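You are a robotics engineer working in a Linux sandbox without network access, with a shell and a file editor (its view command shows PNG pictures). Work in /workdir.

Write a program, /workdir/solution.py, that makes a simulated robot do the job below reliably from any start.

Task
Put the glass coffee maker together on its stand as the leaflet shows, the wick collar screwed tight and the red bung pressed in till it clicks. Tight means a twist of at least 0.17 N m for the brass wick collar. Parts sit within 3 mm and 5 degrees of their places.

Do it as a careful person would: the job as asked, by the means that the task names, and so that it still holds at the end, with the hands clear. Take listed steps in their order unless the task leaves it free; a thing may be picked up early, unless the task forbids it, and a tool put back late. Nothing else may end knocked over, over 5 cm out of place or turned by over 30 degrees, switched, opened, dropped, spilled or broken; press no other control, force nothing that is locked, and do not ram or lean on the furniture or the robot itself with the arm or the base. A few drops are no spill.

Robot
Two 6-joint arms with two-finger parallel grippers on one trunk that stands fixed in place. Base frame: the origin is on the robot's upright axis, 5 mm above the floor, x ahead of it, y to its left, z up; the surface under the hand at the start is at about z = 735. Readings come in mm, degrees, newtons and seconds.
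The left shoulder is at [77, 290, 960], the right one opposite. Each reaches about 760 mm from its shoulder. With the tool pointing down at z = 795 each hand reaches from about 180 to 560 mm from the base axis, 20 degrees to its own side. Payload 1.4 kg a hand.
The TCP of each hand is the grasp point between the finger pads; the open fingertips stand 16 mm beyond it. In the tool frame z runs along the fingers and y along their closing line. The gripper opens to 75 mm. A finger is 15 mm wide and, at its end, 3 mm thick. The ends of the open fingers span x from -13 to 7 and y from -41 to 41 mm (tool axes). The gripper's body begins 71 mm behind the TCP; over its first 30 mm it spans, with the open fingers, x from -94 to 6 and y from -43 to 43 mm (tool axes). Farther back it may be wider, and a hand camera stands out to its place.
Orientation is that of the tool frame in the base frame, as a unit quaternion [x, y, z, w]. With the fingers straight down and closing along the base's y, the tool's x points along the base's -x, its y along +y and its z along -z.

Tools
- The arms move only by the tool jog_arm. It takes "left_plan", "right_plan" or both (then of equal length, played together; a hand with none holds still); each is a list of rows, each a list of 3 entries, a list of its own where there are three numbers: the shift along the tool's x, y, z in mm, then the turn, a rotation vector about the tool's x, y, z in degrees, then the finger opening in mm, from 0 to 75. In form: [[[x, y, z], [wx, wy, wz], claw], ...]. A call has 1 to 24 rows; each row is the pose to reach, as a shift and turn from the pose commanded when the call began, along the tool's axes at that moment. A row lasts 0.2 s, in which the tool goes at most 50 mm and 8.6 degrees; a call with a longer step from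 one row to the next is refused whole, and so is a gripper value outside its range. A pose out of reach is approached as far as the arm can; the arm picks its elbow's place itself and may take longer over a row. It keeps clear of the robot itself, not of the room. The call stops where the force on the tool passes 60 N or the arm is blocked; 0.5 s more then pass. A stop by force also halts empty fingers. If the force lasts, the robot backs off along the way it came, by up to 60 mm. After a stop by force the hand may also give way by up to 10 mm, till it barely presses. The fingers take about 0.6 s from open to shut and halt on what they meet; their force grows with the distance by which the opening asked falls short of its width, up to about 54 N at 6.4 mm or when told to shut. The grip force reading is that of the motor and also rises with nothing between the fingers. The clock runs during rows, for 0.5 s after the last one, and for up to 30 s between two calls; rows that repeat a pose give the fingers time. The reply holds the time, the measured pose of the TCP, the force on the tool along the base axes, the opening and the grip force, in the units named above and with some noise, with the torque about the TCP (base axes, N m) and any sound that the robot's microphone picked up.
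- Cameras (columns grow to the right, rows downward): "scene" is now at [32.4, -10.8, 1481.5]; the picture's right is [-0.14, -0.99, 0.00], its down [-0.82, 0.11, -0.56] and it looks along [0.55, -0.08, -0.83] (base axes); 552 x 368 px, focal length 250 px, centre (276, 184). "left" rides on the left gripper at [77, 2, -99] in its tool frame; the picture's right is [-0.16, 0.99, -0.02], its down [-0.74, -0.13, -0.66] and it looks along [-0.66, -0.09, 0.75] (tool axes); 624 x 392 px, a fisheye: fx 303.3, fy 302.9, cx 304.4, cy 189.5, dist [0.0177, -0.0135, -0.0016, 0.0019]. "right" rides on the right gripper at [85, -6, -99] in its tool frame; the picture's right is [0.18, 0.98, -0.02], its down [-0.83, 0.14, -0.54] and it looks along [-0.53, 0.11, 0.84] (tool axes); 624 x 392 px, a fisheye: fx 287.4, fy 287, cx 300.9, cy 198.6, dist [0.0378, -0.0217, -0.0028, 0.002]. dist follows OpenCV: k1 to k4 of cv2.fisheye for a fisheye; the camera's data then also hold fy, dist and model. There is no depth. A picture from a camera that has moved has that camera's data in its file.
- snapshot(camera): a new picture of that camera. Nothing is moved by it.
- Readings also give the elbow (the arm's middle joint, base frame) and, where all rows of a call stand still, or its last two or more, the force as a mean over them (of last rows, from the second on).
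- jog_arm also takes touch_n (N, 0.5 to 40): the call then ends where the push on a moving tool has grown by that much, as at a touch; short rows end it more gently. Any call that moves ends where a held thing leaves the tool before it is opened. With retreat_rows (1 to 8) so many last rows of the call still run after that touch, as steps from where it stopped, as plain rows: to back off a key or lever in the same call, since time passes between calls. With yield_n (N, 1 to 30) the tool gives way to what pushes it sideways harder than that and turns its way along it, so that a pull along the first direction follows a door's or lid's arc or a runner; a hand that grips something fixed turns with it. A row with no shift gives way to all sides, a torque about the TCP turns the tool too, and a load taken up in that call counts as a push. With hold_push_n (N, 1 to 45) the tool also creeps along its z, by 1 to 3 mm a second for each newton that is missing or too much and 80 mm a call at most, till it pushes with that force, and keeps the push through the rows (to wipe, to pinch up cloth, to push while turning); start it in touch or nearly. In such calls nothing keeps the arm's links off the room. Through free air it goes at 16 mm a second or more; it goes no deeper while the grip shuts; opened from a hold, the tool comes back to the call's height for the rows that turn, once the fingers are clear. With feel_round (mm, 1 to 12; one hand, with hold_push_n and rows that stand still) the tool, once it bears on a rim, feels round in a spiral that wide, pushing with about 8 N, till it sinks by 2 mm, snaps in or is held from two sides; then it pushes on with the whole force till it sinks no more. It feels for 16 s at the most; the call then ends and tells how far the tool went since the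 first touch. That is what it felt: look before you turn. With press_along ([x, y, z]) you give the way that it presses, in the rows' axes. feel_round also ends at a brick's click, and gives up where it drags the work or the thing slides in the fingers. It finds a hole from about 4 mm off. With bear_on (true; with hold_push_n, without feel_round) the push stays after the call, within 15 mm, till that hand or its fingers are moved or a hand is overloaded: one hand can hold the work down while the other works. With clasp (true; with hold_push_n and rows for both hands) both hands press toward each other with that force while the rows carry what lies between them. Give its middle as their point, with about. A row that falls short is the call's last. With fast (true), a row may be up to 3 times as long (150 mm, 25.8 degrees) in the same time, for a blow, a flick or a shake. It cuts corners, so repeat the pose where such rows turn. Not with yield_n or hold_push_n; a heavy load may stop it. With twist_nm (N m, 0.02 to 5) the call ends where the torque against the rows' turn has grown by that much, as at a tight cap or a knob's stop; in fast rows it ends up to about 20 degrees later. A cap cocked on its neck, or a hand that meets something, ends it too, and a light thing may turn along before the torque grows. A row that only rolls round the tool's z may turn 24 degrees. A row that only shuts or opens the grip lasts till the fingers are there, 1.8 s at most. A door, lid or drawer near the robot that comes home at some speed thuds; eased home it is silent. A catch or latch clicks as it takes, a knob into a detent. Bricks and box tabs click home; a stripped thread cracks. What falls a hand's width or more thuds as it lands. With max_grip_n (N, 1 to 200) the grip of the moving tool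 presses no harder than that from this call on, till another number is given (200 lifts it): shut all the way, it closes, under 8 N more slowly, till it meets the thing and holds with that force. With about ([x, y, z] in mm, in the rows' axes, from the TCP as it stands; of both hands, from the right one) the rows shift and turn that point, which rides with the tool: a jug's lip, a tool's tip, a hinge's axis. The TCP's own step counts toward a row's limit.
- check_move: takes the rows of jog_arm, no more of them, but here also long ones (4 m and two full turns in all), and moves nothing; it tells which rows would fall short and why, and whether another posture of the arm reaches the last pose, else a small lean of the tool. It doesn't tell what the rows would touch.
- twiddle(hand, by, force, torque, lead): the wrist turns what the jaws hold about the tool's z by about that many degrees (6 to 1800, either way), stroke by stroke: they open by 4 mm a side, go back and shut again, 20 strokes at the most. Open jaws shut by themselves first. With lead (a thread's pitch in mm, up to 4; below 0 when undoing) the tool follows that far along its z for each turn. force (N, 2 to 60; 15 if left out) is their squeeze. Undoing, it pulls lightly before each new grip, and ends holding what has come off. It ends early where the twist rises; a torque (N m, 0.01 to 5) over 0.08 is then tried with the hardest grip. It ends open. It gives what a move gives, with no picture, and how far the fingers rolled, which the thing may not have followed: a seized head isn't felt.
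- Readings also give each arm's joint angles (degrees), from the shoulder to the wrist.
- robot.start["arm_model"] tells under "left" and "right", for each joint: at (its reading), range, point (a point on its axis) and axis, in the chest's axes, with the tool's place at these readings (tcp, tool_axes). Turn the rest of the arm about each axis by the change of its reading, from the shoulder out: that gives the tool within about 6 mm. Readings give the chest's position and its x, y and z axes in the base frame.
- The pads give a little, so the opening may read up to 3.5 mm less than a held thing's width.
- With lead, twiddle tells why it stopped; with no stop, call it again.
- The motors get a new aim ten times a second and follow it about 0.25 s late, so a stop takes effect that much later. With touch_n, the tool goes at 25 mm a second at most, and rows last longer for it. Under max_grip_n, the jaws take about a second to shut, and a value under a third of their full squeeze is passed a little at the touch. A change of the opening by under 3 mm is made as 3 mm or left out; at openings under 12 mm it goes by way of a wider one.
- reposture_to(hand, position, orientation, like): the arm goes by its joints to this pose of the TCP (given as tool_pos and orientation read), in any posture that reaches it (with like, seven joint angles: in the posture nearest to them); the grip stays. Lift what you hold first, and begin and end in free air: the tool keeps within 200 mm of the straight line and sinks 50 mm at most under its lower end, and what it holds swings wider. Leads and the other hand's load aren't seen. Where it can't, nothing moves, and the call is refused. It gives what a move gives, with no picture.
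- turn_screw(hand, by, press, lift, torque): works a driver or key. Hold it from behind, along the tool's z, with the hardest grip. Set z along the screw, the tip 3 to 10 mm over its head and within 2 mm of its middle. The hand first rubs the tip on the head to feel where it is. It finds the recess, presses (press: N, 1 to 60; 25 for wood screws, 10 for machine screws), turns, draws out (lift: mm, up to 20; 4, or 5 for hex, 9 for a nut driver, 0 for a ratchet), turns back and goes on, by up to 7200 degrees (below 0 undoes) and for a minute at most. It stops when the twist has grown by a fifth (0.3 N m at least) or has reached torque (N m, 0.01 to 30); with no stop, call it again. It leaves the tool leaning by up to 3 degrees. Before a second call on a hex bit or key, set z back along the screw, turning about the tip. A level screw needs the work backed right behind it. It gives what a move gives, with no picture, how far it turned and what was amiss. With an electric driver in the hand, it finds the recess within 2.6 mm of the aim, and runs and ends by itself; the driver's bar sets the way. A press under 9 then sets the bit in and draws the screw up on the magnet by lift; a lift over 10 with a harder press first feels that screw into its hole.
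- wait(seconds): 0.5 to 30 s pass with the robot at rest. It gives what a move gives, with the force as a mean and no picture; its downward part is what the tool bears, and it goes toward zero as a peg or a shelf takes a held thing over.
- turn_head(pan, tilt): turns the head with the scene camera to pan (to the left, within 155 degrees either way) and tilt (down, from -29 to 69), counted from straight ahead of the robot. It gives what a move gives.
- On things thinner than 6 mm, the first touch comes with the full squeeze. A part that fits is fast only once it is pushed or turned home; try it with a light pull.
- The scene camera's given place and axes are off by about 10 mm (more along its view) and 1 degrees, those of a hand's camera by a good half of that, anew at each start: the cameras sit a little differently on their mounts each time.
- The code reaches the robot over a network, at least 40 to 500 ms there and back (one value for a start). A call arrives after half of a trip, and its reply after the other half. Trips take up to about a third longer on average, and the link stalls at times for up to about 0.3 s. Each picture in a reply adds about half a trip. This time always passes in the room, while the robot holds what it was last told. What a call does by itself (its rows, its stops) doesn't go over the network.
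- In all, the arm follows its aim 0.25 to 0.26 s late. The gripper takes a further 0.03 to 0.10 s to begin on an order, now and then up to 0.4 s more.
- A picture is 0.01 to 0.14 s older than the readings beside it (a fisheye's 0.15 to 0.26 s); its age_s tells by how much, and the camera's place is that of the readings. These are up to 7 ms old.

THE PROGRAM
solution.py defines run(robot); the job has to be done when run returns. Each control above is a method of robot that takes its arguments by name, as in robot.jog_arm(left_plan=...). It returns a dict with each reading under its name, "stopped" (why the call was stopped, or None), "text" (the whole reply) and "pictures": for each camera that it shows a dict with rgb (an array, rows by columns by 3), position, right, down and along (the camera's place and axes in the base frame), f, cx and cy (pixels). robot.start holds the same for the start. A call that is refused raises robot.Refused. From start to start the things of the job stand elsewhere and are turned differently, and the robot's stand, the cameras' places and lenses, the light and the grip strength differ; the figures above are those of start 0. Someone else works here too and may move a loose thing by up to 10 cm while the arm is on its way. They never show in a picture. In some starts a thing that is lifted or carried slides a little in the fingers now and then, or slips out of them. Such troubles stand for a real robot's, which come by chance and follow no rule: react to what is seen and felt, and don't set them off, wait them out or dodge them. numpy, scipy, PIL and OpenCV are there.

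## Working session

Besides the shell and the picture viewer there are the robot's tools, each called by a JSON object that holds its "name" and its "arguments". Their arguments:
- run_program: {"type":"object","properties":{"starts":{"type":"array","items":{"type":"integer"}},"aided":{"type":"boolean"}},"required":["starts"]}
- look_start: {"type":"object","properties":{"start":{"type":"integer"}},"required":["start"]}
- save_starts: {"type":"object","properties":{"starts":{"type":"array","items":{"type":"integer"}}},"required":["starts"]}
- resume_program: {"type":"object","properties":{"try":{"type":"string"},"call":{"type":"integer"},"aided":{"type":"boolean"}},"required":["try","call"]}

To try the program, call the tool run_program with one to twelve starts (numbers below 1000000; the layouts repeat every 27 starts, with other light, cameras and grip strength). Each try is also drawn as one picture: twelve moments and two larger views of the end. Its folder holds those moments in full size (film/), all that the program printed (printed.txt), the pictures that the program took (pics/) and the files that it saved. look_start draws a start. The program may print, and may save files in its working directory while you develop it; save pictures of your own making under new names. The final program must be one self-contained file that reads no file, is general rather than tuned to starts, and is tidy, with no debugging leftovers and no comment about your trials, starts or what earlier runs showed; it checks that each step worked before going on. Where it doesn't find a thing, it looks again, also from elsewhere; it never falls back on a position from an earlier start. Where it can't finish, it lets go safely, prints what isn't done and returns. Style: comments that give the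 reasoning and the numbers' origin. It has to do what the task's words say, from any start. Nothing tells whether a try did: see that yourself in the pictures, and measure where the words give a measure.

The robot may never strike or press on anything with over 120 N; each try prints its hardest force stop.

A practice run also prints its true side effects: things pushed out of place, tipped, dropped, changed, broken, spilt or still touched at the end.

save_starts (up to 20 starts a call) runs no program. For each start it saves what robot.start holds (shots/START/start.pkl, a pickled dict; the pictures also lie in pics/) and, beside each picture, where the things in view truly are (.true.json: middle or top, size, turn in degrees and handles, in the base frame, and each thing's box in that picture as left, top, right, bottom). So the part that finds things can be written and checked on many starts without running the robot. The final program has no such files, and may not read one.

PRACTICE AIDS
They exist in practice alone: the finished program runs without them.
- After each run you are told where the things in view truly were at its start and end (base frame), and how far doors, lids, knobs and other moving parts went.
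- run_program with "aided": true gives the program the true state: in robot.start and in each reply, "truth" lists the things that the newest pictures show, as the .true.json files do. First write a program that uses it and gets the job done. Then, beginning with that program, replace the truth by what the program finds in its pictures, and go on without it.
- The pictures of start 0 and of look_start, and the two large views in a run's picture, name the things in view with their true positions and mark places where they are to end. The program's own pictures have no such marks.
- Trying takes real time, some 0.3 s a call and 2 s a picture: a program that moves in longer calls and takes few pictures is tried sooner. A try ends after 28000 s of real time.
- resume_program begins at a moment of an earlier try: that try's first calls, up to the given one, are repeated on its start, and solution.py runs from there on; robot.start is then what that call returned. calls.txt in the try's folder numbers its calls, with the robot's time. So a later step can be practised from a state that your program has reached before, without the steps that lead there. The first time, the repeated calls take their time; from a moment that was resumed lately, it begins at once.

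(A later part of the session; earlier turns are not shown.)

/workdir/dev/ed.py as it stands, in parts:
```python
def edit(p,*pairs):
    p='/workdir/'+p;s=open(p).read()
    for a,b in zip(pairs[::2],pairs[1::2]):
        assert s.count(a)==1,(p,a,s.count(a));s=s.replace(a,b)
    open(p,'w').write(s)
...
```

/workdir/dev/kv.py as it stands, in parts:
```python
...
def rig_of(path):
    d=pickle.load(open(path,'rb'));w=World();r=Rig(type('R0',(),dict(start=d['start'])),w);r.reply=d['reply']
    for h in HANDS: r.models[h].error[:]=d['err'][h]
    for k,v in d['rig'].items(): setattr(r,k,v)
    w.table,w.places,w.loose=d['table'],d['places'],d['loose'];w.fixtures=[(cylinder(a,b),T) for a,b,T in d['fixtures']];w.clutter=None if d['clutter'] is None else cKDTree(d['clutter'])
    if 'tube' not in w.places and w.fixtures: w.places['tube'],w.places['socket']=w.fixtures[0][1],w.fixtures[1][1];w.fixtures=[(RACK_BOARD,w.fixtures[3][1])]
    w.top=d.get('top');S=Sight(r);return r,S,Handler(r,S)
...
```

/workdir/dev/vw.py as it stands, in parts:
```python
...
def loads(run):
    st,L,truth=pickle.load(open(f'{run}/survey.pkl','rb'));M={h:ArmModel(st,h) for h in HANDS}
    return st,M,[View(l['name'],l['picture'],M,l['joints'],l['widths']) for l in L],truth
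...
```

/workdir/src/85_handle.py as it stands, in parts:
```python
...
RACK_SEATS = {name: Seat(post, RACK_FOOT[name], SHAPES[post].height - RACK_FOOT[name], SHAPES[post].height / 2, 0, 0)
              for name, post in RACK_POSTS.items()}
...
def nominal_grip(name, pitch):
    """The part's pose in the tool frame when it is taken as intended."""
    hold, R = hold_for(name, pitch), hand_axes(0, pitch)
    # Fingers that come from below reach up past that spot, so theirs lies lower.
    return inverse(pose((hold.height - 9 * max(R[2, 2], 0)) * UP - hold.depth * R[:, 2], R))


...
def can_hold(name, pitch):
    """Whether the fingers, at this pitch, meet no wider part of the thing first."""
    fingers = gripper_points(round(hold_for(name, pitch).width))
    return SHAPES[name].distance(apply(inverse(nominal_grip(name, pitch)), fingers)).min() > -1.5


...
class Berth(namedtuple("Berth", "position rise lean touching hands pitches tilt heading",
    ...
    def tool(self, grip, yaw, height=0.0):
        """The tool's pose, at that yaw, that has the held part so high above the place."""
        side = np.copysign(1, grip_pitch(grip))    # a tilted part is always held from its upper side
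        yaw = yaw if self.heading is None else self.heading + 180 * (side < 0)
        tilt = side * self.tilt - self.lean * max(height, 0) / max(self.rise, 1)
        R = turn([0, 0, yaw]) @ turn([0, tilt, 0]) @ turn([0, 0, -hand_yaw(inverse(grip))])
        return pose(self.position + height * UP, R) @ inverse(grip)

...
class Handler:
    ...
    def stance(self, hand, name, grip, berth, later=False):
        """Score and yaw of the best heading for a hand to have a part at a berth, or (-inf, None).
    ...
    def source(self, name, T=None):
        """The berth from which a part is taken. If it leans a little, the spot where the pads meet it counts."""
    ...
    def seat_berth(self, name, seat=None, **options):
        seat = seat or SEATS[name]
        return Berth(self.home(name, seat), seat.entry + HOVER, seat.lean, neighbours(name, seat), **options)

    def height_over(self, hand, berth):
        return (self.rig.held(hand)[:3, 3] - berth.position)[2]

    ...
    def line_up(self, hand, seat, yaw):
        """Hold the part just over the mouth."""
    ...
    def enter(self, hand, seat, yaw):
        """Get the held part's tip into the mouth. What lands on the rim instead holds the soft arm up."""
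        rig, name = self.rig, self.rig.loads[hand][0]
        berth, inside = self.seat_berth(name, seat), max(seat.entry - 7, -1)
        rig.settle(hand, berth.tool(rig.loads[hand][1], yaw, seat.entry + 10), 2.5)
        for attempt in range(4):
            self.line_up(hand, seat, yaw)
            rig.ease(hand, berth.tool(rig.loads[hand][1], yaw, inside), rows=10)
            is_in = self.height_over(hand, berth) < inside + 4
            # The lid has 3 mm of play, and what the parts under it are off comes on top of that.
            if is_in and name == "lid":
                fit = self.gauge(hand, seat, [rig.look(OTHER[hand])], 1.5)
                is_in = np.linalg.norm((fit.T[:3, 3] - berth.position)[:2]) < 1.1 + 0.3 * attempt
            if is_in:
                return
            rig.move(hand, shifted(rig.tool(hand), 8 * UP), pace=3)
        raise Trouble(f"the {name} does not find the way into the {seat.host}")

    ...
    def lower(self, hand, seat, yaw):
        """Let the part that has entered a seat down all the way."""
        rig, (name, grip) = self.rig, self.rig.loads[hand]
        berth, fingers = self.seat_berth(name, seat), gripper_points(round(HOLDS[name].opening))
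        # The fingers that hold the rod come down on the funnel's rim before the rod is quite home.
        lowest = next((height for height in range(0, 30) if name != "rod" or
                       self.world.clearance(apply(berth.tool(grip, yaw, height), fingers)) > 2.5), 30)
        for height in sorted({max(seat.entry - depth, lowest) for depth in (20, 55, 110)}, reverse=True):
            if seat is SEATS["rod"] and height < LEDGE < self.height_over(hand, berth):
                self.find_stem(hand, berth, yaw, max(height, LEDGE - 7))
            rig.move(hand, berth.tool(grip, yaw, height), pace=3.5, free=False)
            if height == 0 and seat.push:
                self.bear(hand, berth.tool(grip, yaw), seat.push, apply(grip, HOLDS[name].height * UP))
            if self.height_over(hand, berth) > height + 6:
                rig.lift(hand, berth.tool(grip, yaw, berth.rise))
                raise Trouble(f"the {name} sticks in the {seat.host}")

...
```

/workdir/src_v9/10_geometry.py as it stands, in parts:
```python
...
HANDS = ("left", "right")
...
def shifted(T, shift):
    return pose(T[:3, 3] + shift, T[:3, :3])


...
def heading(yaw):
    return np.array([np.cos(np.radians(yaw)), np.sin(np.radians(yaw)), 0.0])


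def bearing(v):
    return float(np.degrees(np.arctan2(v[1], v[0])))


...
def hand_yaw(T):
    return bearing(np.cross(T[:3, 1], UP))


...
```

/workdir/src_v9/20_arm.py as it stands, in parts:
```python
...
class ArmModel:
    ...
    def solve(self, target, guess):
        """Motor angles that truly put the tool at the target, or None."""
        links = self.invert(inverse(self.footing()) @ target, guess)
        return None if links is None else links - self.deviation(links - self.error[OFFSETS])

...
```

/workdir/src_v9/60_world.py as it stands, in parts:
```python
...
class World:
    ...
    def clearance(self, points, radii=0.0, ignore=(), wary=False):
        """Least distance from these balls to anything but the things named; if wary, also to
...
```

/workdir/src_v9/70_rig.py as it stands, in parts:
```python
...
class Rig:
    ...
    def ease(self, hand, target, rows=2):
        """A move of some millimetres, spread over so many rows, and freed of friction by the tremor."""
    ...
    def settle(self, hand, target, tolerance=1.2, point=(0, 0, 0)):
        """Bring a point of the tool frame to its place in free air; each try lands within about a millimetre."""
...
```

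```bash
cd /workdir && python3 - <<'EOF'
exec(open('dev/ed.py').read())
edit('src/85_handle.py',
'''        berth, inside = self.seat_berth(name, seat), max(seat.entry - 7, -1)
        rig.settle(hand, berth.tool(rig.loads[hand][1], yaw, seat.entry + 10), 2.5)
        for attempt in range(4):
            self.line_up(hand, seat, yaw)
            rig.ease(hand, berth.tool(rig.loads[hand][1], yaw, inside), rows=10)
''','''        berth, has_stem = self.seat_berth(name, seat), name in RACK_SEATS
        inside = max(seat.entry - (14 if has_stem else 7), -1)    # a stem must also pass 6 mm of countersink
        rig.settle(hand, berth.tool(rig.loads[hand][1], yaw, seat.entry + 10), 2.5)
        for attempt in range(4):
            self.line_up(hand, seat, yaw)
            # A stem that is held up swings away from the hand, so it is on the far side that it catches.
            nearer = -0.6 * attempt * has_stem * heading(yaw)
            rig.ease(hand, shifted(berth.tool(rig.loads[hand][1], yaw, inside), nearer), rows=10 + 5 * has_stem)
''',
'''        for height in sorted({max(seat.entry - depth, lowest) for depth in (20, 55, 110)}, reverse=True):
''','''        halts = [height for height in (seat.entry - 30, seat.entry - 60)
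                 if lowest < height < self.height_over(hand, berth)]
        for height in (*halts, lowest):
''',
'''            if self.height_over(hand, berth) > height + 6:
''','''            if self.height_over(hand, berth) > height + (10 if height in halts else 7):    # friction alone makes 6 mm
''')
EOF
awk 'length>120' src/*.py; sed -n '/def lower/,/def find_stem/p' src/85_handle.py; grep -n "def heading" -A3 src/10_geometry.py; grep -n "TRIES" src/*.py; grep -n "\.lower(\|\.enter(\|\.insert(" src/*.py
```

```text
    def lower(self, hand, seat, yaw):
        """Let the part that has entered a seat down all the way."""
        rig, (name, grip) = self.rig, self.rig.loads[hand]
        berth, fingers = self.seat_berth(name, seat), gripper_points(round(HOLDS[name].opening))
        # The fingers that hold the rod come down on the funnel's rim before the rod is quite home.
        lowest = next((height for height in range(0, 30) if name != "rod" or
                       self.world.clearance(apply(berth.tool(grip, yaw, height), fingers)) > 2.5), 30)
        halts = [height for height in (seat.entry - 30, seat.entry - 60)
                 if lowest < height < self.height_over(hand, berth)]
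        for height in (*halts, lowest):
            if seat is SEATS["rod"] and height < LEDGE < self.height_over(hand, berth):
                self.find_stem(hand, berth, yaw, max(height, LEDGE - 7))
            rig.move(hand, berth.tool(grip, yaw, height), pace=3.5, free=False)
            if height == 0 and seat.push:
                self.bear(hand, berth.tool(grip, yaw), seat.push, apply(grip, HOLDS[name].height * UP))
            if self.height_over(hand, berth) > height + (10 if height in halts else 7):    # friction alone makes 6 mm
                rig.lift(hand, berth.tool(grip, yaw, berth.rise))
                raise Trouble(f"the {name} sticks in the {seat.host}")

    def find_stem(self, hand, berth, yaw, inside):
78:def heading(yaw):
79-    return np.array([np.cos(np.radians(yaw)), np.sin(np.radians(yaw)), 0.0])
80-
81-
src/90_job.py:11:TRIES = 5
src/90_job.py:407:        for _ in range(TRIES):
src/85_handle.py:282:        self.insert(hand, RACK_SEATS[name])
src/85_handle.py:402:            return self.lower(hand, seat, hand_yaw(rig.tool(hand)))
src/85_handle.py:408:            self.enter(hand, seat, yaw)
src/85_handle.py:410:            self.lower(hand, seat, yaw)
src/90_job.py:64:        self.handler.insert(hand, SEATS["collar"])
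src/90_job.py:313:        handler.insert(hand, SEATS[name])
```

```bash
cd /workdir && python3 - <<'EOF'
exec(open('dev/ed.py').read())
edit('src/85_handle.py','''            if self.height_over(hand, berth) > height + (10 if height in halts else 7):    # friction alone makes 6 mm
''','''            # On the way, the joints' friction alone can hold the part up by 7 mm.
            if self.height_over(hand, berth) > height + (10 if height in halts else 6):
''')
EOF
sh dev/mk.sh dev/x17.py
```

```text
(no output)
```

{"name": "run_program", "arguments": {"starts": [68,95,43,46,47,48,49,50], "aided": true}}

```text
start 68: the program ran to its end; ended at 1341 s after 703 calls; force stops 0; side effects: none; picture: runs/046_start68/film.png
truly, at the start (base frame, mm): coffee maker stand middle [550.0, 161.0, 794.0], turned -74.0 degrees; copper spirit burner middle [357.0, 49.0, 768.0], turned -58.0 degrees; glass globe middle [364.0, 338.0, 811.0], turned -40.0 degrees; glass funnel middle [765.0, -54.0, 860.0], turned -44.0 degrees; blue filter rod middle [700.0, 9.0, 815.0], turned -44.0 degrees; black funnel lid middle [586.0, -134.0, 766.0], turned -86.0 degrees; brass wick collar middle [365.0, 188.0, 760.0], turned -72.0 degrees; red rubber bung middle [246.0, 295.0, 762.0], turned -22.0 degrees; leaflet middle [465.0, 549.0, 882.0], turned -58.0 degrees
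truly, at the end (base frame, mm): coffee maker stand middle [550.0, 161.0, 794.0], turned -74.0 degrees; copper spirit burner middle [562.0, 165.0, 782.0], turned -166.0 degrees; glass globe middle [562.0, 165.0, 887.0], turned -63.0 degrees; glass funnel middle [563.0, 165.0, 958.0], turned -20.0 degrees; blue filter rod middle [563.0, 165.0, 998.0], turned -51.0 degrees; black funnel lid middle [563.0, 165.0, 1065.0], turned -61.0 degrees; brass wick collar middle [562.0, 165.0, 804.0], turned 160.0 degrees; red rubber bung middle [562.0, 165.0, 949.0], turned -73.0 degrees; leaflet middle [465.0, 549.0, 882.0], turned -58.0 degrees
The wick collar holds a twist of 0.44 N m.
The bung has clicked.

start 95: the program ran to its end; ended at 1098 s after 640 calls; force stops 0; side effects: none; picture: runs/046_start95/film.png
truly, at the start (base frame, mm): coffee maker stand middle [550.0, 161.0, 794.0], turned -74.0 degrees; copper spirit burner middle [357.0, 49.0, 768.0], turned -58.0 degrees; glass globe middle [364.0, 338.0, 811.0], turned -40.0 degrees; glass funnel middle [765.0, -54.0, 860.0], turned -44.0 degrees; blue filter rod middle [700.0, 9.0, 815.0], turned -44.0 degrees; black funnel lid middle [586.0, -134.0, 766.0], turned -86.0 degrees; brass wick collar middle [365.0, 188.0, 760.0], turned -72.0 degrees; red rubber bung middle [246.0, 295.0, 762.0], turned -22.0 degrees; leaflet middle [465.0, 549.0, 882.0], turned -58.0 degrees
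truly, at the end (base frame, mm): coffee maker stand middle [550.0, 161.0, 794.0], turned -74.0 degrees; copper spirit burner middle [562.0, 165.0, 782.0], turned -136.0 degrees; glass globe middle [562.0, 165.0, 887.0], turned -63.0 degrees; glass funnel middle [563.0, 165.0, 958.0], turned -21.0 degrees; blue filter rod middle [563.0, 165.0, 998.0], turned -51.0 degrees; black funnel lid middle [562.0, 164.0, 1065.0], turned -62.0 degrees; brass wick collar middle [562.0, 165.0, 804.0], turned -169.0 degrees; red rubber bung middle [562.0, 165.0, 949.0], turned -73.0 degrees; leaflet middle [465.0, 549.0, 882.0], turned -58.0 degrees
The wick collar holds a twist of 0.50 N m.
The bung has clicked.

start 43: the program ran to its end; ended at 1287 s after 710 calls; force stops 0; side effects: none; picture: runs/046_start43/film.png
truly, at the start (base frame, mm): coffee maker stand middle [467.0, -76.0, 783.0], turned -66.0 degrees; copper spirit burner middle [415.0, 87.0, 757.0], turned -80.0 degrees; glass globe middle [465.0, 203.0, 800.0], turned -73.0 degrees; glass funnel middle [488.0, -367.0, 849.0], turned -96.0 degrees; blue filter rod middle [497.0, -278.0, 804.0], turned -96.0 degrees; black funnel lid middle [310.0, -253.0, 755.0], turned -114.0 degrees; brass wick collar middle [369.0, 229.0, 749.0], turned -80.0 degrees; red rubber bung middle [580.0, 131.0, 751.0], turned -93.0 degrees; leaflet middle [753.0, 154.0, 870.0], turned -95.0 degrees
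truly, at the end (base frame, mm): coffee maker stand middle [467.0, -76.0, 783.0], turned -66.0 degrees; copper spirit burner middle [479.0, -70.0, 771.0], turned -141.0 degrees; glass globe middle [478.0, -72.0, 876.0], turned -101.0 degrees; glass funnel middle [478.0, -72.0, 947.0], turned -51.0 degrees; blue filter rod middle [478.0, -72.0, 986.0], turned -81.0 degrees; black funnel lid middle [477.0, -73.0, 1053.0], turned -89.0 degrees; brass wick collar middle [479.0, -70.0, 793.0], turned -81.0 degrees; red rubber bung middle [478.0, -72.0, 937.0], turned -117.0 degrees
The wick collar holds a twist of 0.40 N m.
The bung has clicked.
Putting the funnel through the bung: the funnel does not sit right

start 46: the program ran to its end; ended at 1079 s after 636 calls; force stops 0; side effects: none; picture: runs/046_start46/film.png
truly, at the start (base frame, mm): coffee maker stand middle [526.0, -115.0, 776.0], turned -90.0 degrees; copper spirit burner middle [414.0, 59.0, 750.0], turned -89.0 degrees; glass globe middle [555.0, 271.0, 793.0], turned -107.0 degrees; glass funnel middle [542.0, -330.0, 842.0], turned -92.0 degrees; blue filter rod middle [546.0, -240.0, 797.0], turned -92.0 degrees; black funnel lid middle [352.0, -165.0, 748.0], turned -68.0 degrees; brass wick collar middle [360.0, 200.0, 742.0], turned -69.0 degrees; red rubber bung middle [550.0, 150.0, 744.0], turned -90.0 degrees
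truly, at the end (base frame, mm): coffee maker stand middle [527.0, -115.0, 776.0], turned -90.0 degrees; copper spirit burner middle [539.0, -114.0, 764.0], turned -152.0 degrees; glass globe middle [539.0, -115.0, 869.0], turned -145.0 degrees; glass funnel middle [540.0, -115.0, 940.0], turned -68.0 degrees; blue filter rod middle [540.0, -116.0, 979.0], turned -73.0 degrees; black funnel lid middle [541.0, -116.0, 1046.0], turned -101.0 degrees; brass wick collar middle [539.0, -114.0, 786.0], turned -148.0 degrees; red rubber bung middle [539.0, -115.0, 930.0], turned -114.0 degrees
The wick collar holds a twist of 0.43 N m.
The bung has clicked.

start 47: the program ran to its end; ended at 415 s after 234 calls; force stops 0; side effects: none; picture: runs/046_start47/film.png
truly, at the start (base frame, mm): coffee maker stand middle [473.0, -106.0, 783.0], turned -56.0 degrees; copper spirit burner middle [372.0, 187.0, 757.0], turned -116.0 degrees; glass globe middle [514.0, 183.0, 801.0], turned -66.0 degrees; glass funnel middle [514.0, -373.0, 849.0], turned -95.0 degrees; blue filter rod middle [522.0, -283.0, 804.0], turned -95.0 degrees; black funnel lid middle [375.0, -263.0, 756.0], turned -94.0 degrees; brass wick collar middle [590.0, -19.0, 749.0], turned -103.0 degrees; red rubber bung middle [397.0, 104.0, 752.0], turned -106.0 degrees
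truly, at the end (base frame, mm): coffee maker stand middle [473.0, -106.0, 783.0], turned -56.0 degrees; copper spirit burner middle [372.0, 187.0, 757.0], turned -116.0 degrees; glass globe middle [514.0, 183.0, 801.0], turned -66.0 degrees; glass funnel middle [514.0, -373.0, 849.0], turned -95.0 degrees; blue filter rod middle [522.0, -283.0, 804.0], turned -95.0 degrees; black funnel lid middle [375.0, -263.0, 756.0], turned -94.0 degrees; brass wick collar middle [482.0, 7.0, 749.0], turned 10.0 degrees; red rubber bung middle [397.0, 104.0, 752.0], turned -106.0 degrees
Screwing the wick collar tight: the collar slipped out of the left hand
Screwing the wick collar tight: no hand can stand the collar up again
Screwing the wick collar tight: no hand can stand the collar up again
Screwing the wick collar tight: no hand can stand the collar up again
Screwing the wick collar tight: no hand can stand the collar up again

start 48: the program ran to its end; ended at 1114 s after 641 calls; force stops 0; side effects: none; picture: runs/046_start48/film.png
truly, at the start (base frame, mm): coffee maker stand middle [481.0, -75.0, 789.0], turned -100.0 degrees; copper spirit burner middle [358.0, 67.0, 763.0], turned -77.0 degrees; glass globe middle [537.0, 182.0, 806.0], turned -104.0 degrees; glass funnel middle [468.0, -300.0, 855.0], turned -94.0 degrees; blue filter rod middle [475.0, -211.0, 810.0], turned -94.0 degrees; black funnel lid middle [281.0, -61.0, 761.0], turned -95.0 degrees; brass wick collar middle [468.0, 94.0, 755.0], turned -78.0 degrees; red rubber bung middle [302.0, 285.0, 757.0], turned -57.0 degrees
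truly, at the end (base frame, mm): coffee maker stand middle [479.0, -76.0, 789.0], turned -102.0 degrees; copper spirit burner middle [489.0, -79.0, 777.0], turned -162.0 degrees; glass globe middle [490.0, -78.0, 882.0], turned -156.0 degrees; glass funnel middle [491.0, -78.0, 953.0], turned -106.0 degrees; blue filter rod middle [491.0, -78.0, 992.0], turned -76.0 degrees; black funnel lid middle [491.0, -78.0, 1059.0], turned -144.0 degrees; brass wick collar middle [489.0, -79.0, 799.0], turned -175.0 degrees; red rubber bung middle [490.0, -78.0, 943.0], turned -123.0 degrees
The wick collar holds a twist of 0.41 N m.
The bung has clicked.
Putting the filter rod into the funnel: the rod sticks in the funnel

start 49: the program ran to its end; ended at 1146 s after 659 calls; force stops 0; side effects: none; picture: runs/046_start49/film.png
truly, at the start (base frame, mm): coffee maker stand middle [492.0, -29.0, 785.0], turned -108.0 degrees; copper spirit burner middle [330.0, 0.0, 759.0], turned -74.0 degrees; glass globe middle [526.0, 290.0, 803.0], turned -110.0 degrees; glass funnel middle [548.0, -316.0, 851.0], turned -91.0 degrees; blue filter rod middle [550.0, -226.0, 806.0], turned -91.0 degrees; black funnel lid middle [412.0, -204.0, 758.0], turned -93.0 degrees; brass wick collar middle [560.0, 118.0, 751.0], turned -99.0 degrees; red rubber bung middle [326.0, 163.0, 754.0], turned -102.0 degrees
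truly, at the end (base frame, mm): coffee maker stand middle [492.0, -29.0, 785.0], turned -108.0 degrees; copper spirit burner middle [503.0, -34.0, 773.0], turned -136.0 degrees; glass globe middle [504.0, -33.0, 879.0], turned -144.0 degrees; glass funnel middle [505.0, -33.0, 949.0], turned -54.0 degrees; blue filter rod middle [505.0, -33.0, 989.0], turned -70.0 degrees; black funnel lid middle [506.0, -33.0, 1056.0], turned -77.0 degrees; brass wick collar middle [503.0, -34.0, 795.0], turned 171.0 degrees; red rubber bung middle [504.0, -33.0, 940.0], turned -133.0 degrees
The wick collar holds a twist of 0.42 N m.
Sliding the burner under the ring: the lamp slipped out of the left hand
The bung has clicked.

start 50: the program ran to its end; ended at 1329 s after 632 calls; force stops 0; side effects: none; picture: runs/046_start50/film.png
truly, at the start (base frame, mm): coffee maker stand middle [479.0, -61.0, 788.0], turned -93.0 degrees; copper spirit burner middle [372.0, 77.0, 762.0], turned -98.0 degrees; glass globe middle [557.0, 194.0, 805.0], turned -68.0 degrees; glass funnel middle [520.0, -370.0, 854.0], turned -96.0 degrees; blue filter rod middle [530.0, -281.0, 809.0], turned -96.0 degrees; black funnel lid middle [362.0, -244.0, 760.0], turned -81.0 degrees; brass wick collar middle [348.0, 195.0, 754.0], turned -122.0 degrees; red rubber bung middle [536.0, 108.0, 756.0], turned -121.0 degrees
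truly, at the end (base frame, mm): coffee maker stand middle [479.0, -61.0, 788.0], turned -93.0 degrees; copper spirit burner middle [491.0, -61.0, 776.0], turned -155.0 degrees; glass globe middle [491.0, -61.0, 881.0], turned -97.0 degrees; glass funnel middle [490.0, -61.0, 952.0], turned -58.0 degrees; blue filter rod middle [490.0, -61.0, 992.0], turned -78.0 degrees; black funnel lid middle [490.0, -61.0, 1058.0], turned -60.0 degrees; brass wick collar middle [491.0, -61.0, 798.0], turned 165.0 degrees; red rubber bung middle [491.0, -61.0, 942.0], turned -145.0 degrees
The wick collar holds a twist of 0.43 N m.
The bung has clicked.
```

```bash
cd /workdir; awk '/mark step0/,0' runs/046_start47/dbg.txt | grep -v "lift F\|truth [sglfrb]" | cut -c1-200 | head -90
```

```text
== mark step0 call 72
   time 100.9
{'stand': [470.8, -97.4, 737.4], 'bung': [383.9, 106.4, 737.6], 'lid': [362.7, -262.8, 737.1], 'burner': [358.3, 190.4, 737.5], 'funnel': [504.2, -372.2, 752.7], 'collar': [576.7, -17.8, 737.3], 'glob
      truth collar  [590.0, -19.0, 749.0] yaw -103.0 tilt 0 [738.0, 760.0]
72 101s >start_collar
72 101s >workplace burner
72 101s >fetch collar [358.3 190.4 772.5]
72 101s >stopover collar [358.3 190.4 772.5] <function Handler.fetch.<locals>.<lambda> at 0x7f8d4a9937e0>
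72 101s >pick collar Plan(score=27.5, hand='left', pitch=42)
74 138s >review left [573.  -13.9 754.3]
     fit bung     [76, 78] d [-0.8  0.2 -0.2] rot [ 0. -0.  0.] share 0.80 n 59
     fit bung     [76, 78] d [-1.   0.1 -0.1] rot [ 0. -0. -0.] share 0.80 n 59
     fit globe    [76, 78] d [ 0.1  0.  -0.2] rot [-0. -0. -0.] share 0.68 n 93
     fit globe    [76, 78] d [ 0.1 -0.1 -0.2] rot [-0. -0.  0.] share 0.67 n 92
     fit stand    [76, 78] d [-1.2  0.2  0.7] rot [-0.   0.   0.1] share 0.76 n 1157
     fit stand    [76, 78] d [-1.2  0.2  0.7] rot [-0.   0.   0.1] share 0.76 n 1158
78 141s >close_on left collar -46.59860257824674
     fit collar   [80] d [-0.9 -1.5 -0.7] rot [0. 0. 0.] share 1.00 n 122
     fit collar   [80] d [-0.8 -1.8 -0.9] rot [ 0.  0. -0.] share 1.00 n 122
     fit collar   [83] d [ 1.1  0.9 -0.3] rot [-0.  0.  0.] share 0.88 n 137
     fit collar   [83] d [ 1.1  0.9 -0.3] rot [-0.  0.  0.] share 0.87 n 137
   closed True 28.8 | true [590.0, -20.0] foot 738.0 tilt 1
89 156s >measure_grip left
     fit collar   [91] d [-0.2 -0.  -0.4] rot [ 0.  0. -0.] share 0.75 n 106
     fit collar   [91] d [ 0.6  0.1 -2. ] rot [ 0.  -1.3 -0. ] share 0.82 n 105
   grip None [575.2 -16.6 769.7] lean 1.0 | true [588.0, -19.0] foot 770.0 tilt 1
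91 157s >stopover collar [358.3 190.4 772.5] <function Handler.fetch.<locals>.reaches at 0x7f8d4a992980>
91 157s >put left [300.  120.  743.4]
91 157s >bring left [300.  120.  743.4]
   ! 92 {'stopped': 'stopped in row 10 (left hand): the held thing left the tool; the commanded pose is now the measured one', 'heard': 'thud'}
TROUBLE 92 Dropped('the collar slipped out of the left hand') feel_loads < jog < travel < bring < put < fetch < start_collar < screw_collar
      truth collar  [483.0, 6.0, 749.0] yaw 7.0 tilt 145 [728.0, 770.0]
== mark trouble1 call 92
   time 161.8
92 162s >recover the collar slipped out of the left hand
93 166s >check collar
93 166s >watch left
     fit collar   [97, 100] d [-1.1  4.6  0.8] rot [-0.  0.  0.] share 0.07 n 153
     fit collar   [97, 100] d [ 3.3  9.3 -0.7] rot [ 0. -0.  0.] share 0.10 n 151
     fit collar   [97, 100] d [-5.5 -6.2 -2.2] rot [-1.7  2.3 -0. ] share 0.23 n 146
100 180s >search collar
100 180s >watch left 4 (5, 15, 25) (200, 260) ('stand', 'bung', 'lid', 'burner', 'funnel', 'globe', 'rod', 'tube', 'socket', 'collar')
     fit collar   [103, 106, 112, 109] d [ 1.2 -0.   0.5] rot [-0. -0. -0.] share 0.35 n 303
     fit collar   [103, 106, 112, 109] d [-0.4  0.8  0. ] rot [-0. -0. -0.] share 0.20 n 173
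     fit collar   [109, 112, 106, 103] d [-1.4 -0.6 -0.3] rot [ 0. -0. -0.] share 0.25 n 242
     fit collar   [103, 106, 112, 109] d [ 1.4 -1.9  1.3] rot [-0. -0. -0.] share 0.27 n 81
112 195s >watch right 3 (10, 25, 40, 55)
118 205s >watch right 3 (10, 25, 40, 55)
129 231s >watch right 3 (10, 25, 40, 55)
   fallen collar [493.8 -20.7 734.3] lean 144 head 82 share 0.44 n 102 | true [482.0, 7.0] foot 728.0 tilt 146
138 253s >tour
     fit collar   [103, 106, 112, 109, 164, 198] d [-2.4  1.3 -0.1] rot [-0. -0.  0.] share 0.35 n 405
     fit collar   [112, 109, 167, 204, 207, 183] d [-0.1  0.2  0.7] rot [-0. -0.  0.] share 0.24 n 244
208 354s >watch right 3 (10, 25, 40, 55)
   fallen collar [470.2   9.6 746.2] lean 145 head 30 share 0.55 n 263 | true [482.0, 7.0] foot 728.0 tilt 146
217 369s >refresh
     fit bung     [220, 222] d [-0.2 -1.1  0.5] rot [-0. -0.  0.] share 0.84 n 131
     fit bung     [220, 222] d [-0.1 -1.2  0.5] rot [-0. -0.  0.] share 0.83 n 131
     fit burner   [220, 222] d [ 0.4 -1.5  0.5] rot [ 0.  0. -0.] share 0.61 n 162
     fit burner   [220, 222] d [ 0.4 -1.7  0.4] rot [ 0.  0. -0.] share 0.61 n 162
     fit collar   [220, 222] d [-0.7 -1.8  1.8] rot [0.2 0.3 0.2] share 0.56 n 64
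     fit collar   [220, 222] d [-0.2 -2.9  1.4] rot [-0.2  0.4  0. ] share 0.55 n 64
     fit globe    [220, 222] d [ 0.2 -0.6  0.5] rot [-0.  0.  0.] share 0.69 n 229
     fit globe    [220, 222] d [ 0.2 -0.8  0.4] rot [-0. -0. -0.] share 0.70 n 230
     fit lid      [220, 222] d [ 0.3 -1.1  0.3] rot [ 0.  0. -0.] share 0.67 n 200
     fit lid      [220, 222] d [ 0.4 -1.1  0.3] rot [ 0.  0. -0.] share 0.68 n 200
     fit stand    [220, 222] d [-0.7 -1.3  0.9] rot [-0.  0. -0.] share 0.73 n 623
     fit stand    [220, 222] d [-0.7 -1.4  1. ] rot [-0.  0. -0.] share 0.73 n 623
222 380s >start_collar
222 380s >workplace burner
222 380s >fetch collar [358.3 190.4 772.5]
222 380s >turn_over collar
TROUBLE 222 Trouble('no hand can stand the collar up again') turn_over < fetch < start_collar < screw_collar
      truth collar  [482.0, 7.0, 749.0] yaw 10.0 tilt 146 [728.0, 769.0]
== mark trouble2 call 222
   time 379.9
222 380s >recover no hand can stand the collar up again
222 380s >refresh
     fit bung     [224, 226] d [-0.4 -1.2  0.5] rot [-0. -0.  0.] share 0.80 n 131
     fit bung     [224, 226] d [-0.4 -1.3  0.5] rot [-0. -0.  0.] share 0.80 n 131
     fit burner   [224, 226] d [ 0.3 -1.6  0.5] rot [ 0.  0. -0.] share 0.60 n 162
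     fit burner   [224, 226] d [ 0.3 -1.7  0.5] rot [ 0.  0. -0.] share 0.59 n 162
     fit collar   [224, 226] d [-0.8 -1.7  1.8] rot [0.1 0.  0.1] share 0.58 n 64
     fit collar   [224, 226] d [-0.4 -3.2  1.3] rot [-0.2  0.1 -0.1] share 0.53 n 64
     fit globe    [224, 226] d [-0.1 -1.   0.6] rot [-0.  0. -0.] share 0.68 n 230
     fit globe    [224, 226] d [-0.1 -1.1  0.5] rot [-0. -0. -0.] share 0.69 n 232
     fit lid      [224, 226] d [ 0.4 -0.9  0.3] rot [ 0.  0. -0.] share 0.67 n 200
     fit lid      [224, 226] d [ 0.4 -1.   0.3] rot [ 0.  0. -0.] share 0.67 n 200
     fit stand    [224, 226] d [-0.9 -1.4  1.1] rot [-0.  0. -0.] share 0.72 n 623
     fit stand    [224, 226] d [-0.9 -1.4  1.1] rot [-0.  0. -0.] share 0.73 n 624
```

View /workdir/runs/046_start47/film.png

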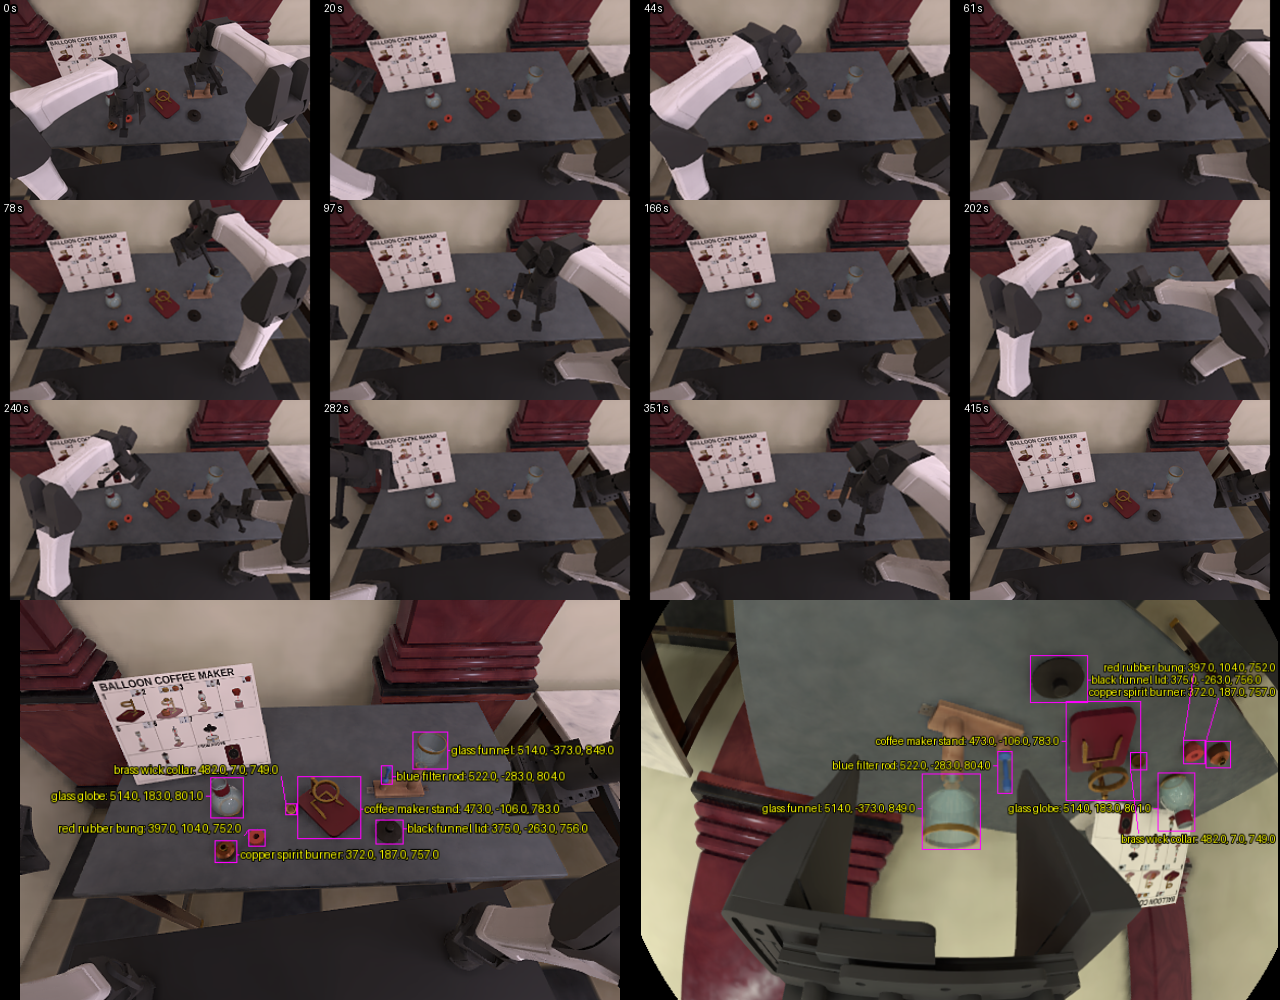

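```bash
cd /workdir && cat > dev/t36.py <<'EOF'
exec(open('dev/kv.py').read().split("if __name")[0])
r,S,H=rig_of('runs/046_start47/state_trouble2.pkl');w=r.world;name='collar'
src=H.source(name);print(src, w.places['stand'][:3,3],bearing(w.places['stand'][:3,0]))
for hand in HANDS:
  for pitch in list(range(-175,-80,10))+list(range(85,181,10)):
    grip=nominal_grip(name,pitch);T=src.tool(grip,0)
    q=r.solve(hand,T)
    print(hand,pitch,'hold',can_hold(name,pitch),'z',T[:3,2].round(2),'yaw %.0f'%hand_yaw(T),None if q is None else (q.round(0),round(r.clearance(hand,q,52,('table',name,*HANDS),bare=True),1)),H.stance(hand,name,grip,src,later=True))
EOF
python3 dev/t36.py; sed -n '/^def hand_axes/,$p' src/10_geometry.py; cat dev/t_fall.py | head -40
```

```text
Berth(position=array([464.72,   6.51, 755.29]), rise=35, lean=0, touching=(), hands=('left', 'right'), pitches=None, tilt=145.35224429503572, heading=29.591102832228867) [470.84 -97.43 737.38] 34.307821265264195
left -175 hold True z [ 0.43  0.24 -0.87] yaw -150 (array([  50.,   57.,   81.,   32.,  117., -104.]), 2.1) (-inf, None)
left -165 hold True z [ 0.29  0.17 -0.94] yaw -150 (array([  47.,   56.,   78.,   37.,  107., -107.]), 2.0) (-inf, None)
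left -155 hold True z [ 0.15  0.08 -0.99] yaw -150 (array([  44.,   56.,   73.,   43.,   97., -109.]), 2.0) (-inf, None)
left -145 hold True z [-0.01 -0.   -1.  ] yaw -150 (array([  40.,   59.,   67.,   51.,   87., -112.]), 1.8) (-inf, None)
left -135 hold True z [-0.16 -0.09 -0.98] yaw -150 None (-inf, None)
left -125 hold True z [-0.3  -0.17 -0.94] yaw -150 None (-inf, None)
left -115 hold True z [-0.44 -0.25 -0.86] yaw -150 None (-inf, None)
left -105 hold True z [-0.56 -0.32 -0.76] yaw -150 None (-inf, None)
left -95 hold True z [-0.67 -0.38 -0.64] yaw -150 None (-inf, None)
left -85 hold True z [-0.76 -0.43 -0.49] yaw -150 None (-inf, None)
left 85 hold True z [-0.76 -0.43 -0.49] yaw 30 None (-inf, None)
left 95 hold True z [-0.67 -0.38 -0.64] yaw 30 None (-inf, None)
left 105 hold True z [-0.56 -0.32 -0.76] yaw 30 None (-inf, None)
left 115 hold True z [-0.44 -0.25 -0.86] yaw 30 None (-inf, None)
left 125 hold True z [-0.3  -0.17 -0.94] yaw 30 None (-inf, None)
left 135 hold True z [-0.16 -0.09 -0.98] yaw 30 None (-inf, None)
left 145 hold True z [-0.01 -0.   -1.  ] yaw 30 (array([31., 70., 44., 62., 87., 58.]), 1.7) (-inf, None)
left 155 hold True z [ 0.15  0.08 -0.99] yaw 30 (array([34., 63., 57., 51., 96., 61.]), 1.9) (-inf, None)
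left 165 hold True z [ 0.29  0.17 -0.94] yaw 30 (array([ 37.,  58.,  67.,  43., 106.,  64.]), 2.3) (-inf, None)
left 175 hold True z [ 0.43  0.24 -0.87] yaw 30 (array([ 41.,  55.,  74.,  36., 116.,  66.]), 2.2) (-inf, None)
right -175 hold True z [ 0.43  0.24 -0.87] yaw -150 None (-inf, None)
right -165 hold True z [ 0.29  0.17 -0.94] yaw -150 None (-inf, None)
right -155 hold True z [ 0.15  0.08 -0.99] yaw -150 None (-inf, None)
right -145 hold True z [-0.01 -0.   -1.  ] yaw -150 None (-inf, None)
right -135 hold True z [-0.16 -0.09 -0.98] yaw -150 None (-inf, None)
right -125 hold True z [-0.3  -0.17 -0.94] yaw -150 None (-inf, None)
right -115 hold True z [-0.44 -0.25 -0.86] yaw -150 None (-inf, None)
right -105 hold True z [-0.56 -0.32 -0.76] yaw -150 None (-inf, None)
right -95 hold True z [-0.67 -0.38 -0.64] yaw -150 None (-inf, None)
right -85 hold True z [-0.76 -0.43 -0.49] yaw -150 None (-inf, None)
right 85 hold True z [-0.76 -0.43 -0.49] yaw 30 None (-inf, None)
right 95 hold True z [-0.67 -0.38 -0.64] yaw 30 None (-inf, None)
right 105 hold True z [-0.56 -0.32 -0.76] yaw 30 None (-inf, None)
right 115 hold True z [-0.44 -0.25 -0.86] yaw 30 None (-inf, None)
right 125 hold True z [-0.3  -0.17 -0.94] yaw 30 None (-inf, None)
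right 135 hold True z [-0.16 -0.09 -0.98] yaw 30 None (-inf, None)
right 145 hold True z [-0.01 -0.   -1.  ] yaw 30 None (-inf, None)
right 155 hold True z [ 0.15  0.08 -0.99] yaw 30 (array([36., 68., 47., 53., 89.,  6.]), 1.9) (-inf, None)
right 165 hold True z [ 0.29  0.17 -0.94] yaw 30 (array([36., 56., 72., 30., 90.,  6.]), 2.3) (-inf, None)
right 175 hold True z [ 0.43  0.24 -0.87] yaw 30 (array([36., 48., 90., 10., 91.,  6.]), 2.2) (-inf, None)
def hand_axes(yaw, pitch):
    """Tool axes with a level closing line: pitch 0 points the fingers down, 90 ahead along yaw."""
    return turn([0, 0, yaw]) @ turn([0, -pitch, 0]) @ np.diag([-1.0, 1.0, -1.0])


def hand_yaw(T):
    return bearing(np.cross(T[:3, 1], UP))


def grip_pitch(grip):
    """The pitch at which the hand has a part upright, from the part's pose in the tool frame."""
    return float(np.degrees(np.arctan2(-grip[0, 2], -grip[2, 2])))


class Lens:
    """The pinhole or fisheye model that comes with a picture."""

    def __init__(self, picture):
        self.f = np.array([picture["f"], picture.get("fy", picture["f"])])
        self.c = np.array([picture["cx"], picture["cy"]])
        self.k = np.array(picture["dist"]) if "dist" in picture else None

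    def _stretch(self, angle):
        a = angle * angle
        return 1 + a * (self.k[0] + a * (self.k[1] + a * (self.k[2] + a * self.k[3])))

    def project(self, q):
        if self.k is None:
            return q[..., :2] / np.maximum(q[..., 2:], 1e-3) * self.f + self.c
        r = np.maximum(np.hypot(q[..., 0], q[..., 1]), 1e-9)
        angle = np.minimum(np.arctan2(r, q[..., 2]), 1.5)
        return q[..., :2] * (angle * self._stretch(angle) / r)[..., None] * self.f + self.c

    def jacobian(self, q):
        return np.stack([self.project(q + e) - self.project(q - e) for e in 0.05 * np.eye(3)], -1) / 0.1

    def rays(self, pixels):
        m = (np.asarray(pixels, float) - self.c) / self.f
        if self.k is None:
            return unit(np.concatenate([m, np.ones_like(m[..., :1])], -1))
        angle = r = np.maximum(np.linalg.norm(m, axis=-1), 1e-9)
        for _ in range(6):
            angle = r / self._stretch(angle)
        return np.concatenate([m * (np.sin(angle) / r)[..., None], np.cos(angle)[..., None]], -1)


def camera_pose(picture):
    return pose(picture["position"], nearest_turn(np.array([picture["right"], picture["down"], picture["along"]]).T))
exec(open('dev/kv.py').read().split("if __name")[0])
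sur=list(range(7,38,3))+list(range(41,72,3));srch=[320,323,326,329];tour=list(range(333,358,3))+list(range(361,386,3))
M,V,F,L=keep2('033_start11',sur+srch+tour+[314,317]);r,S,H=rig_of('runs/033_start11/state_trouble2.pkl');w=r.world
w0=rig_of('runs/033_start11/state_step0.pkl')[0].world
w.top=cover([V[n] for n in sur],w.table,np.abs(PLOTS[...,0]-450)<150,w0.obstacles())<0.5
pickle.dump(w.top,open('dev/top11.pkl','wb'))
ims=[w.top*1.0]+[cover([V[n] for n in nos],w.table,w.top,w.obstacles(['lamp']))*w.top for nos in (srch,tour)]
grid([cv2.resize(np.dstack([(255*c[::-1,::-1]).astype(np.uint8)]*3),(540,250),interpolation=0) for c in ims],2)
S.watch=lambda *a,**k:[]
for nos in (srch,tour):
    t=time.time();f=S.find_fallen('lamp',[V[n] for n in nos]);print(f.T[:3,3],lean(f.T),bearing(f.T[:3,2]),f.share,f.count,time.time()-t)
```

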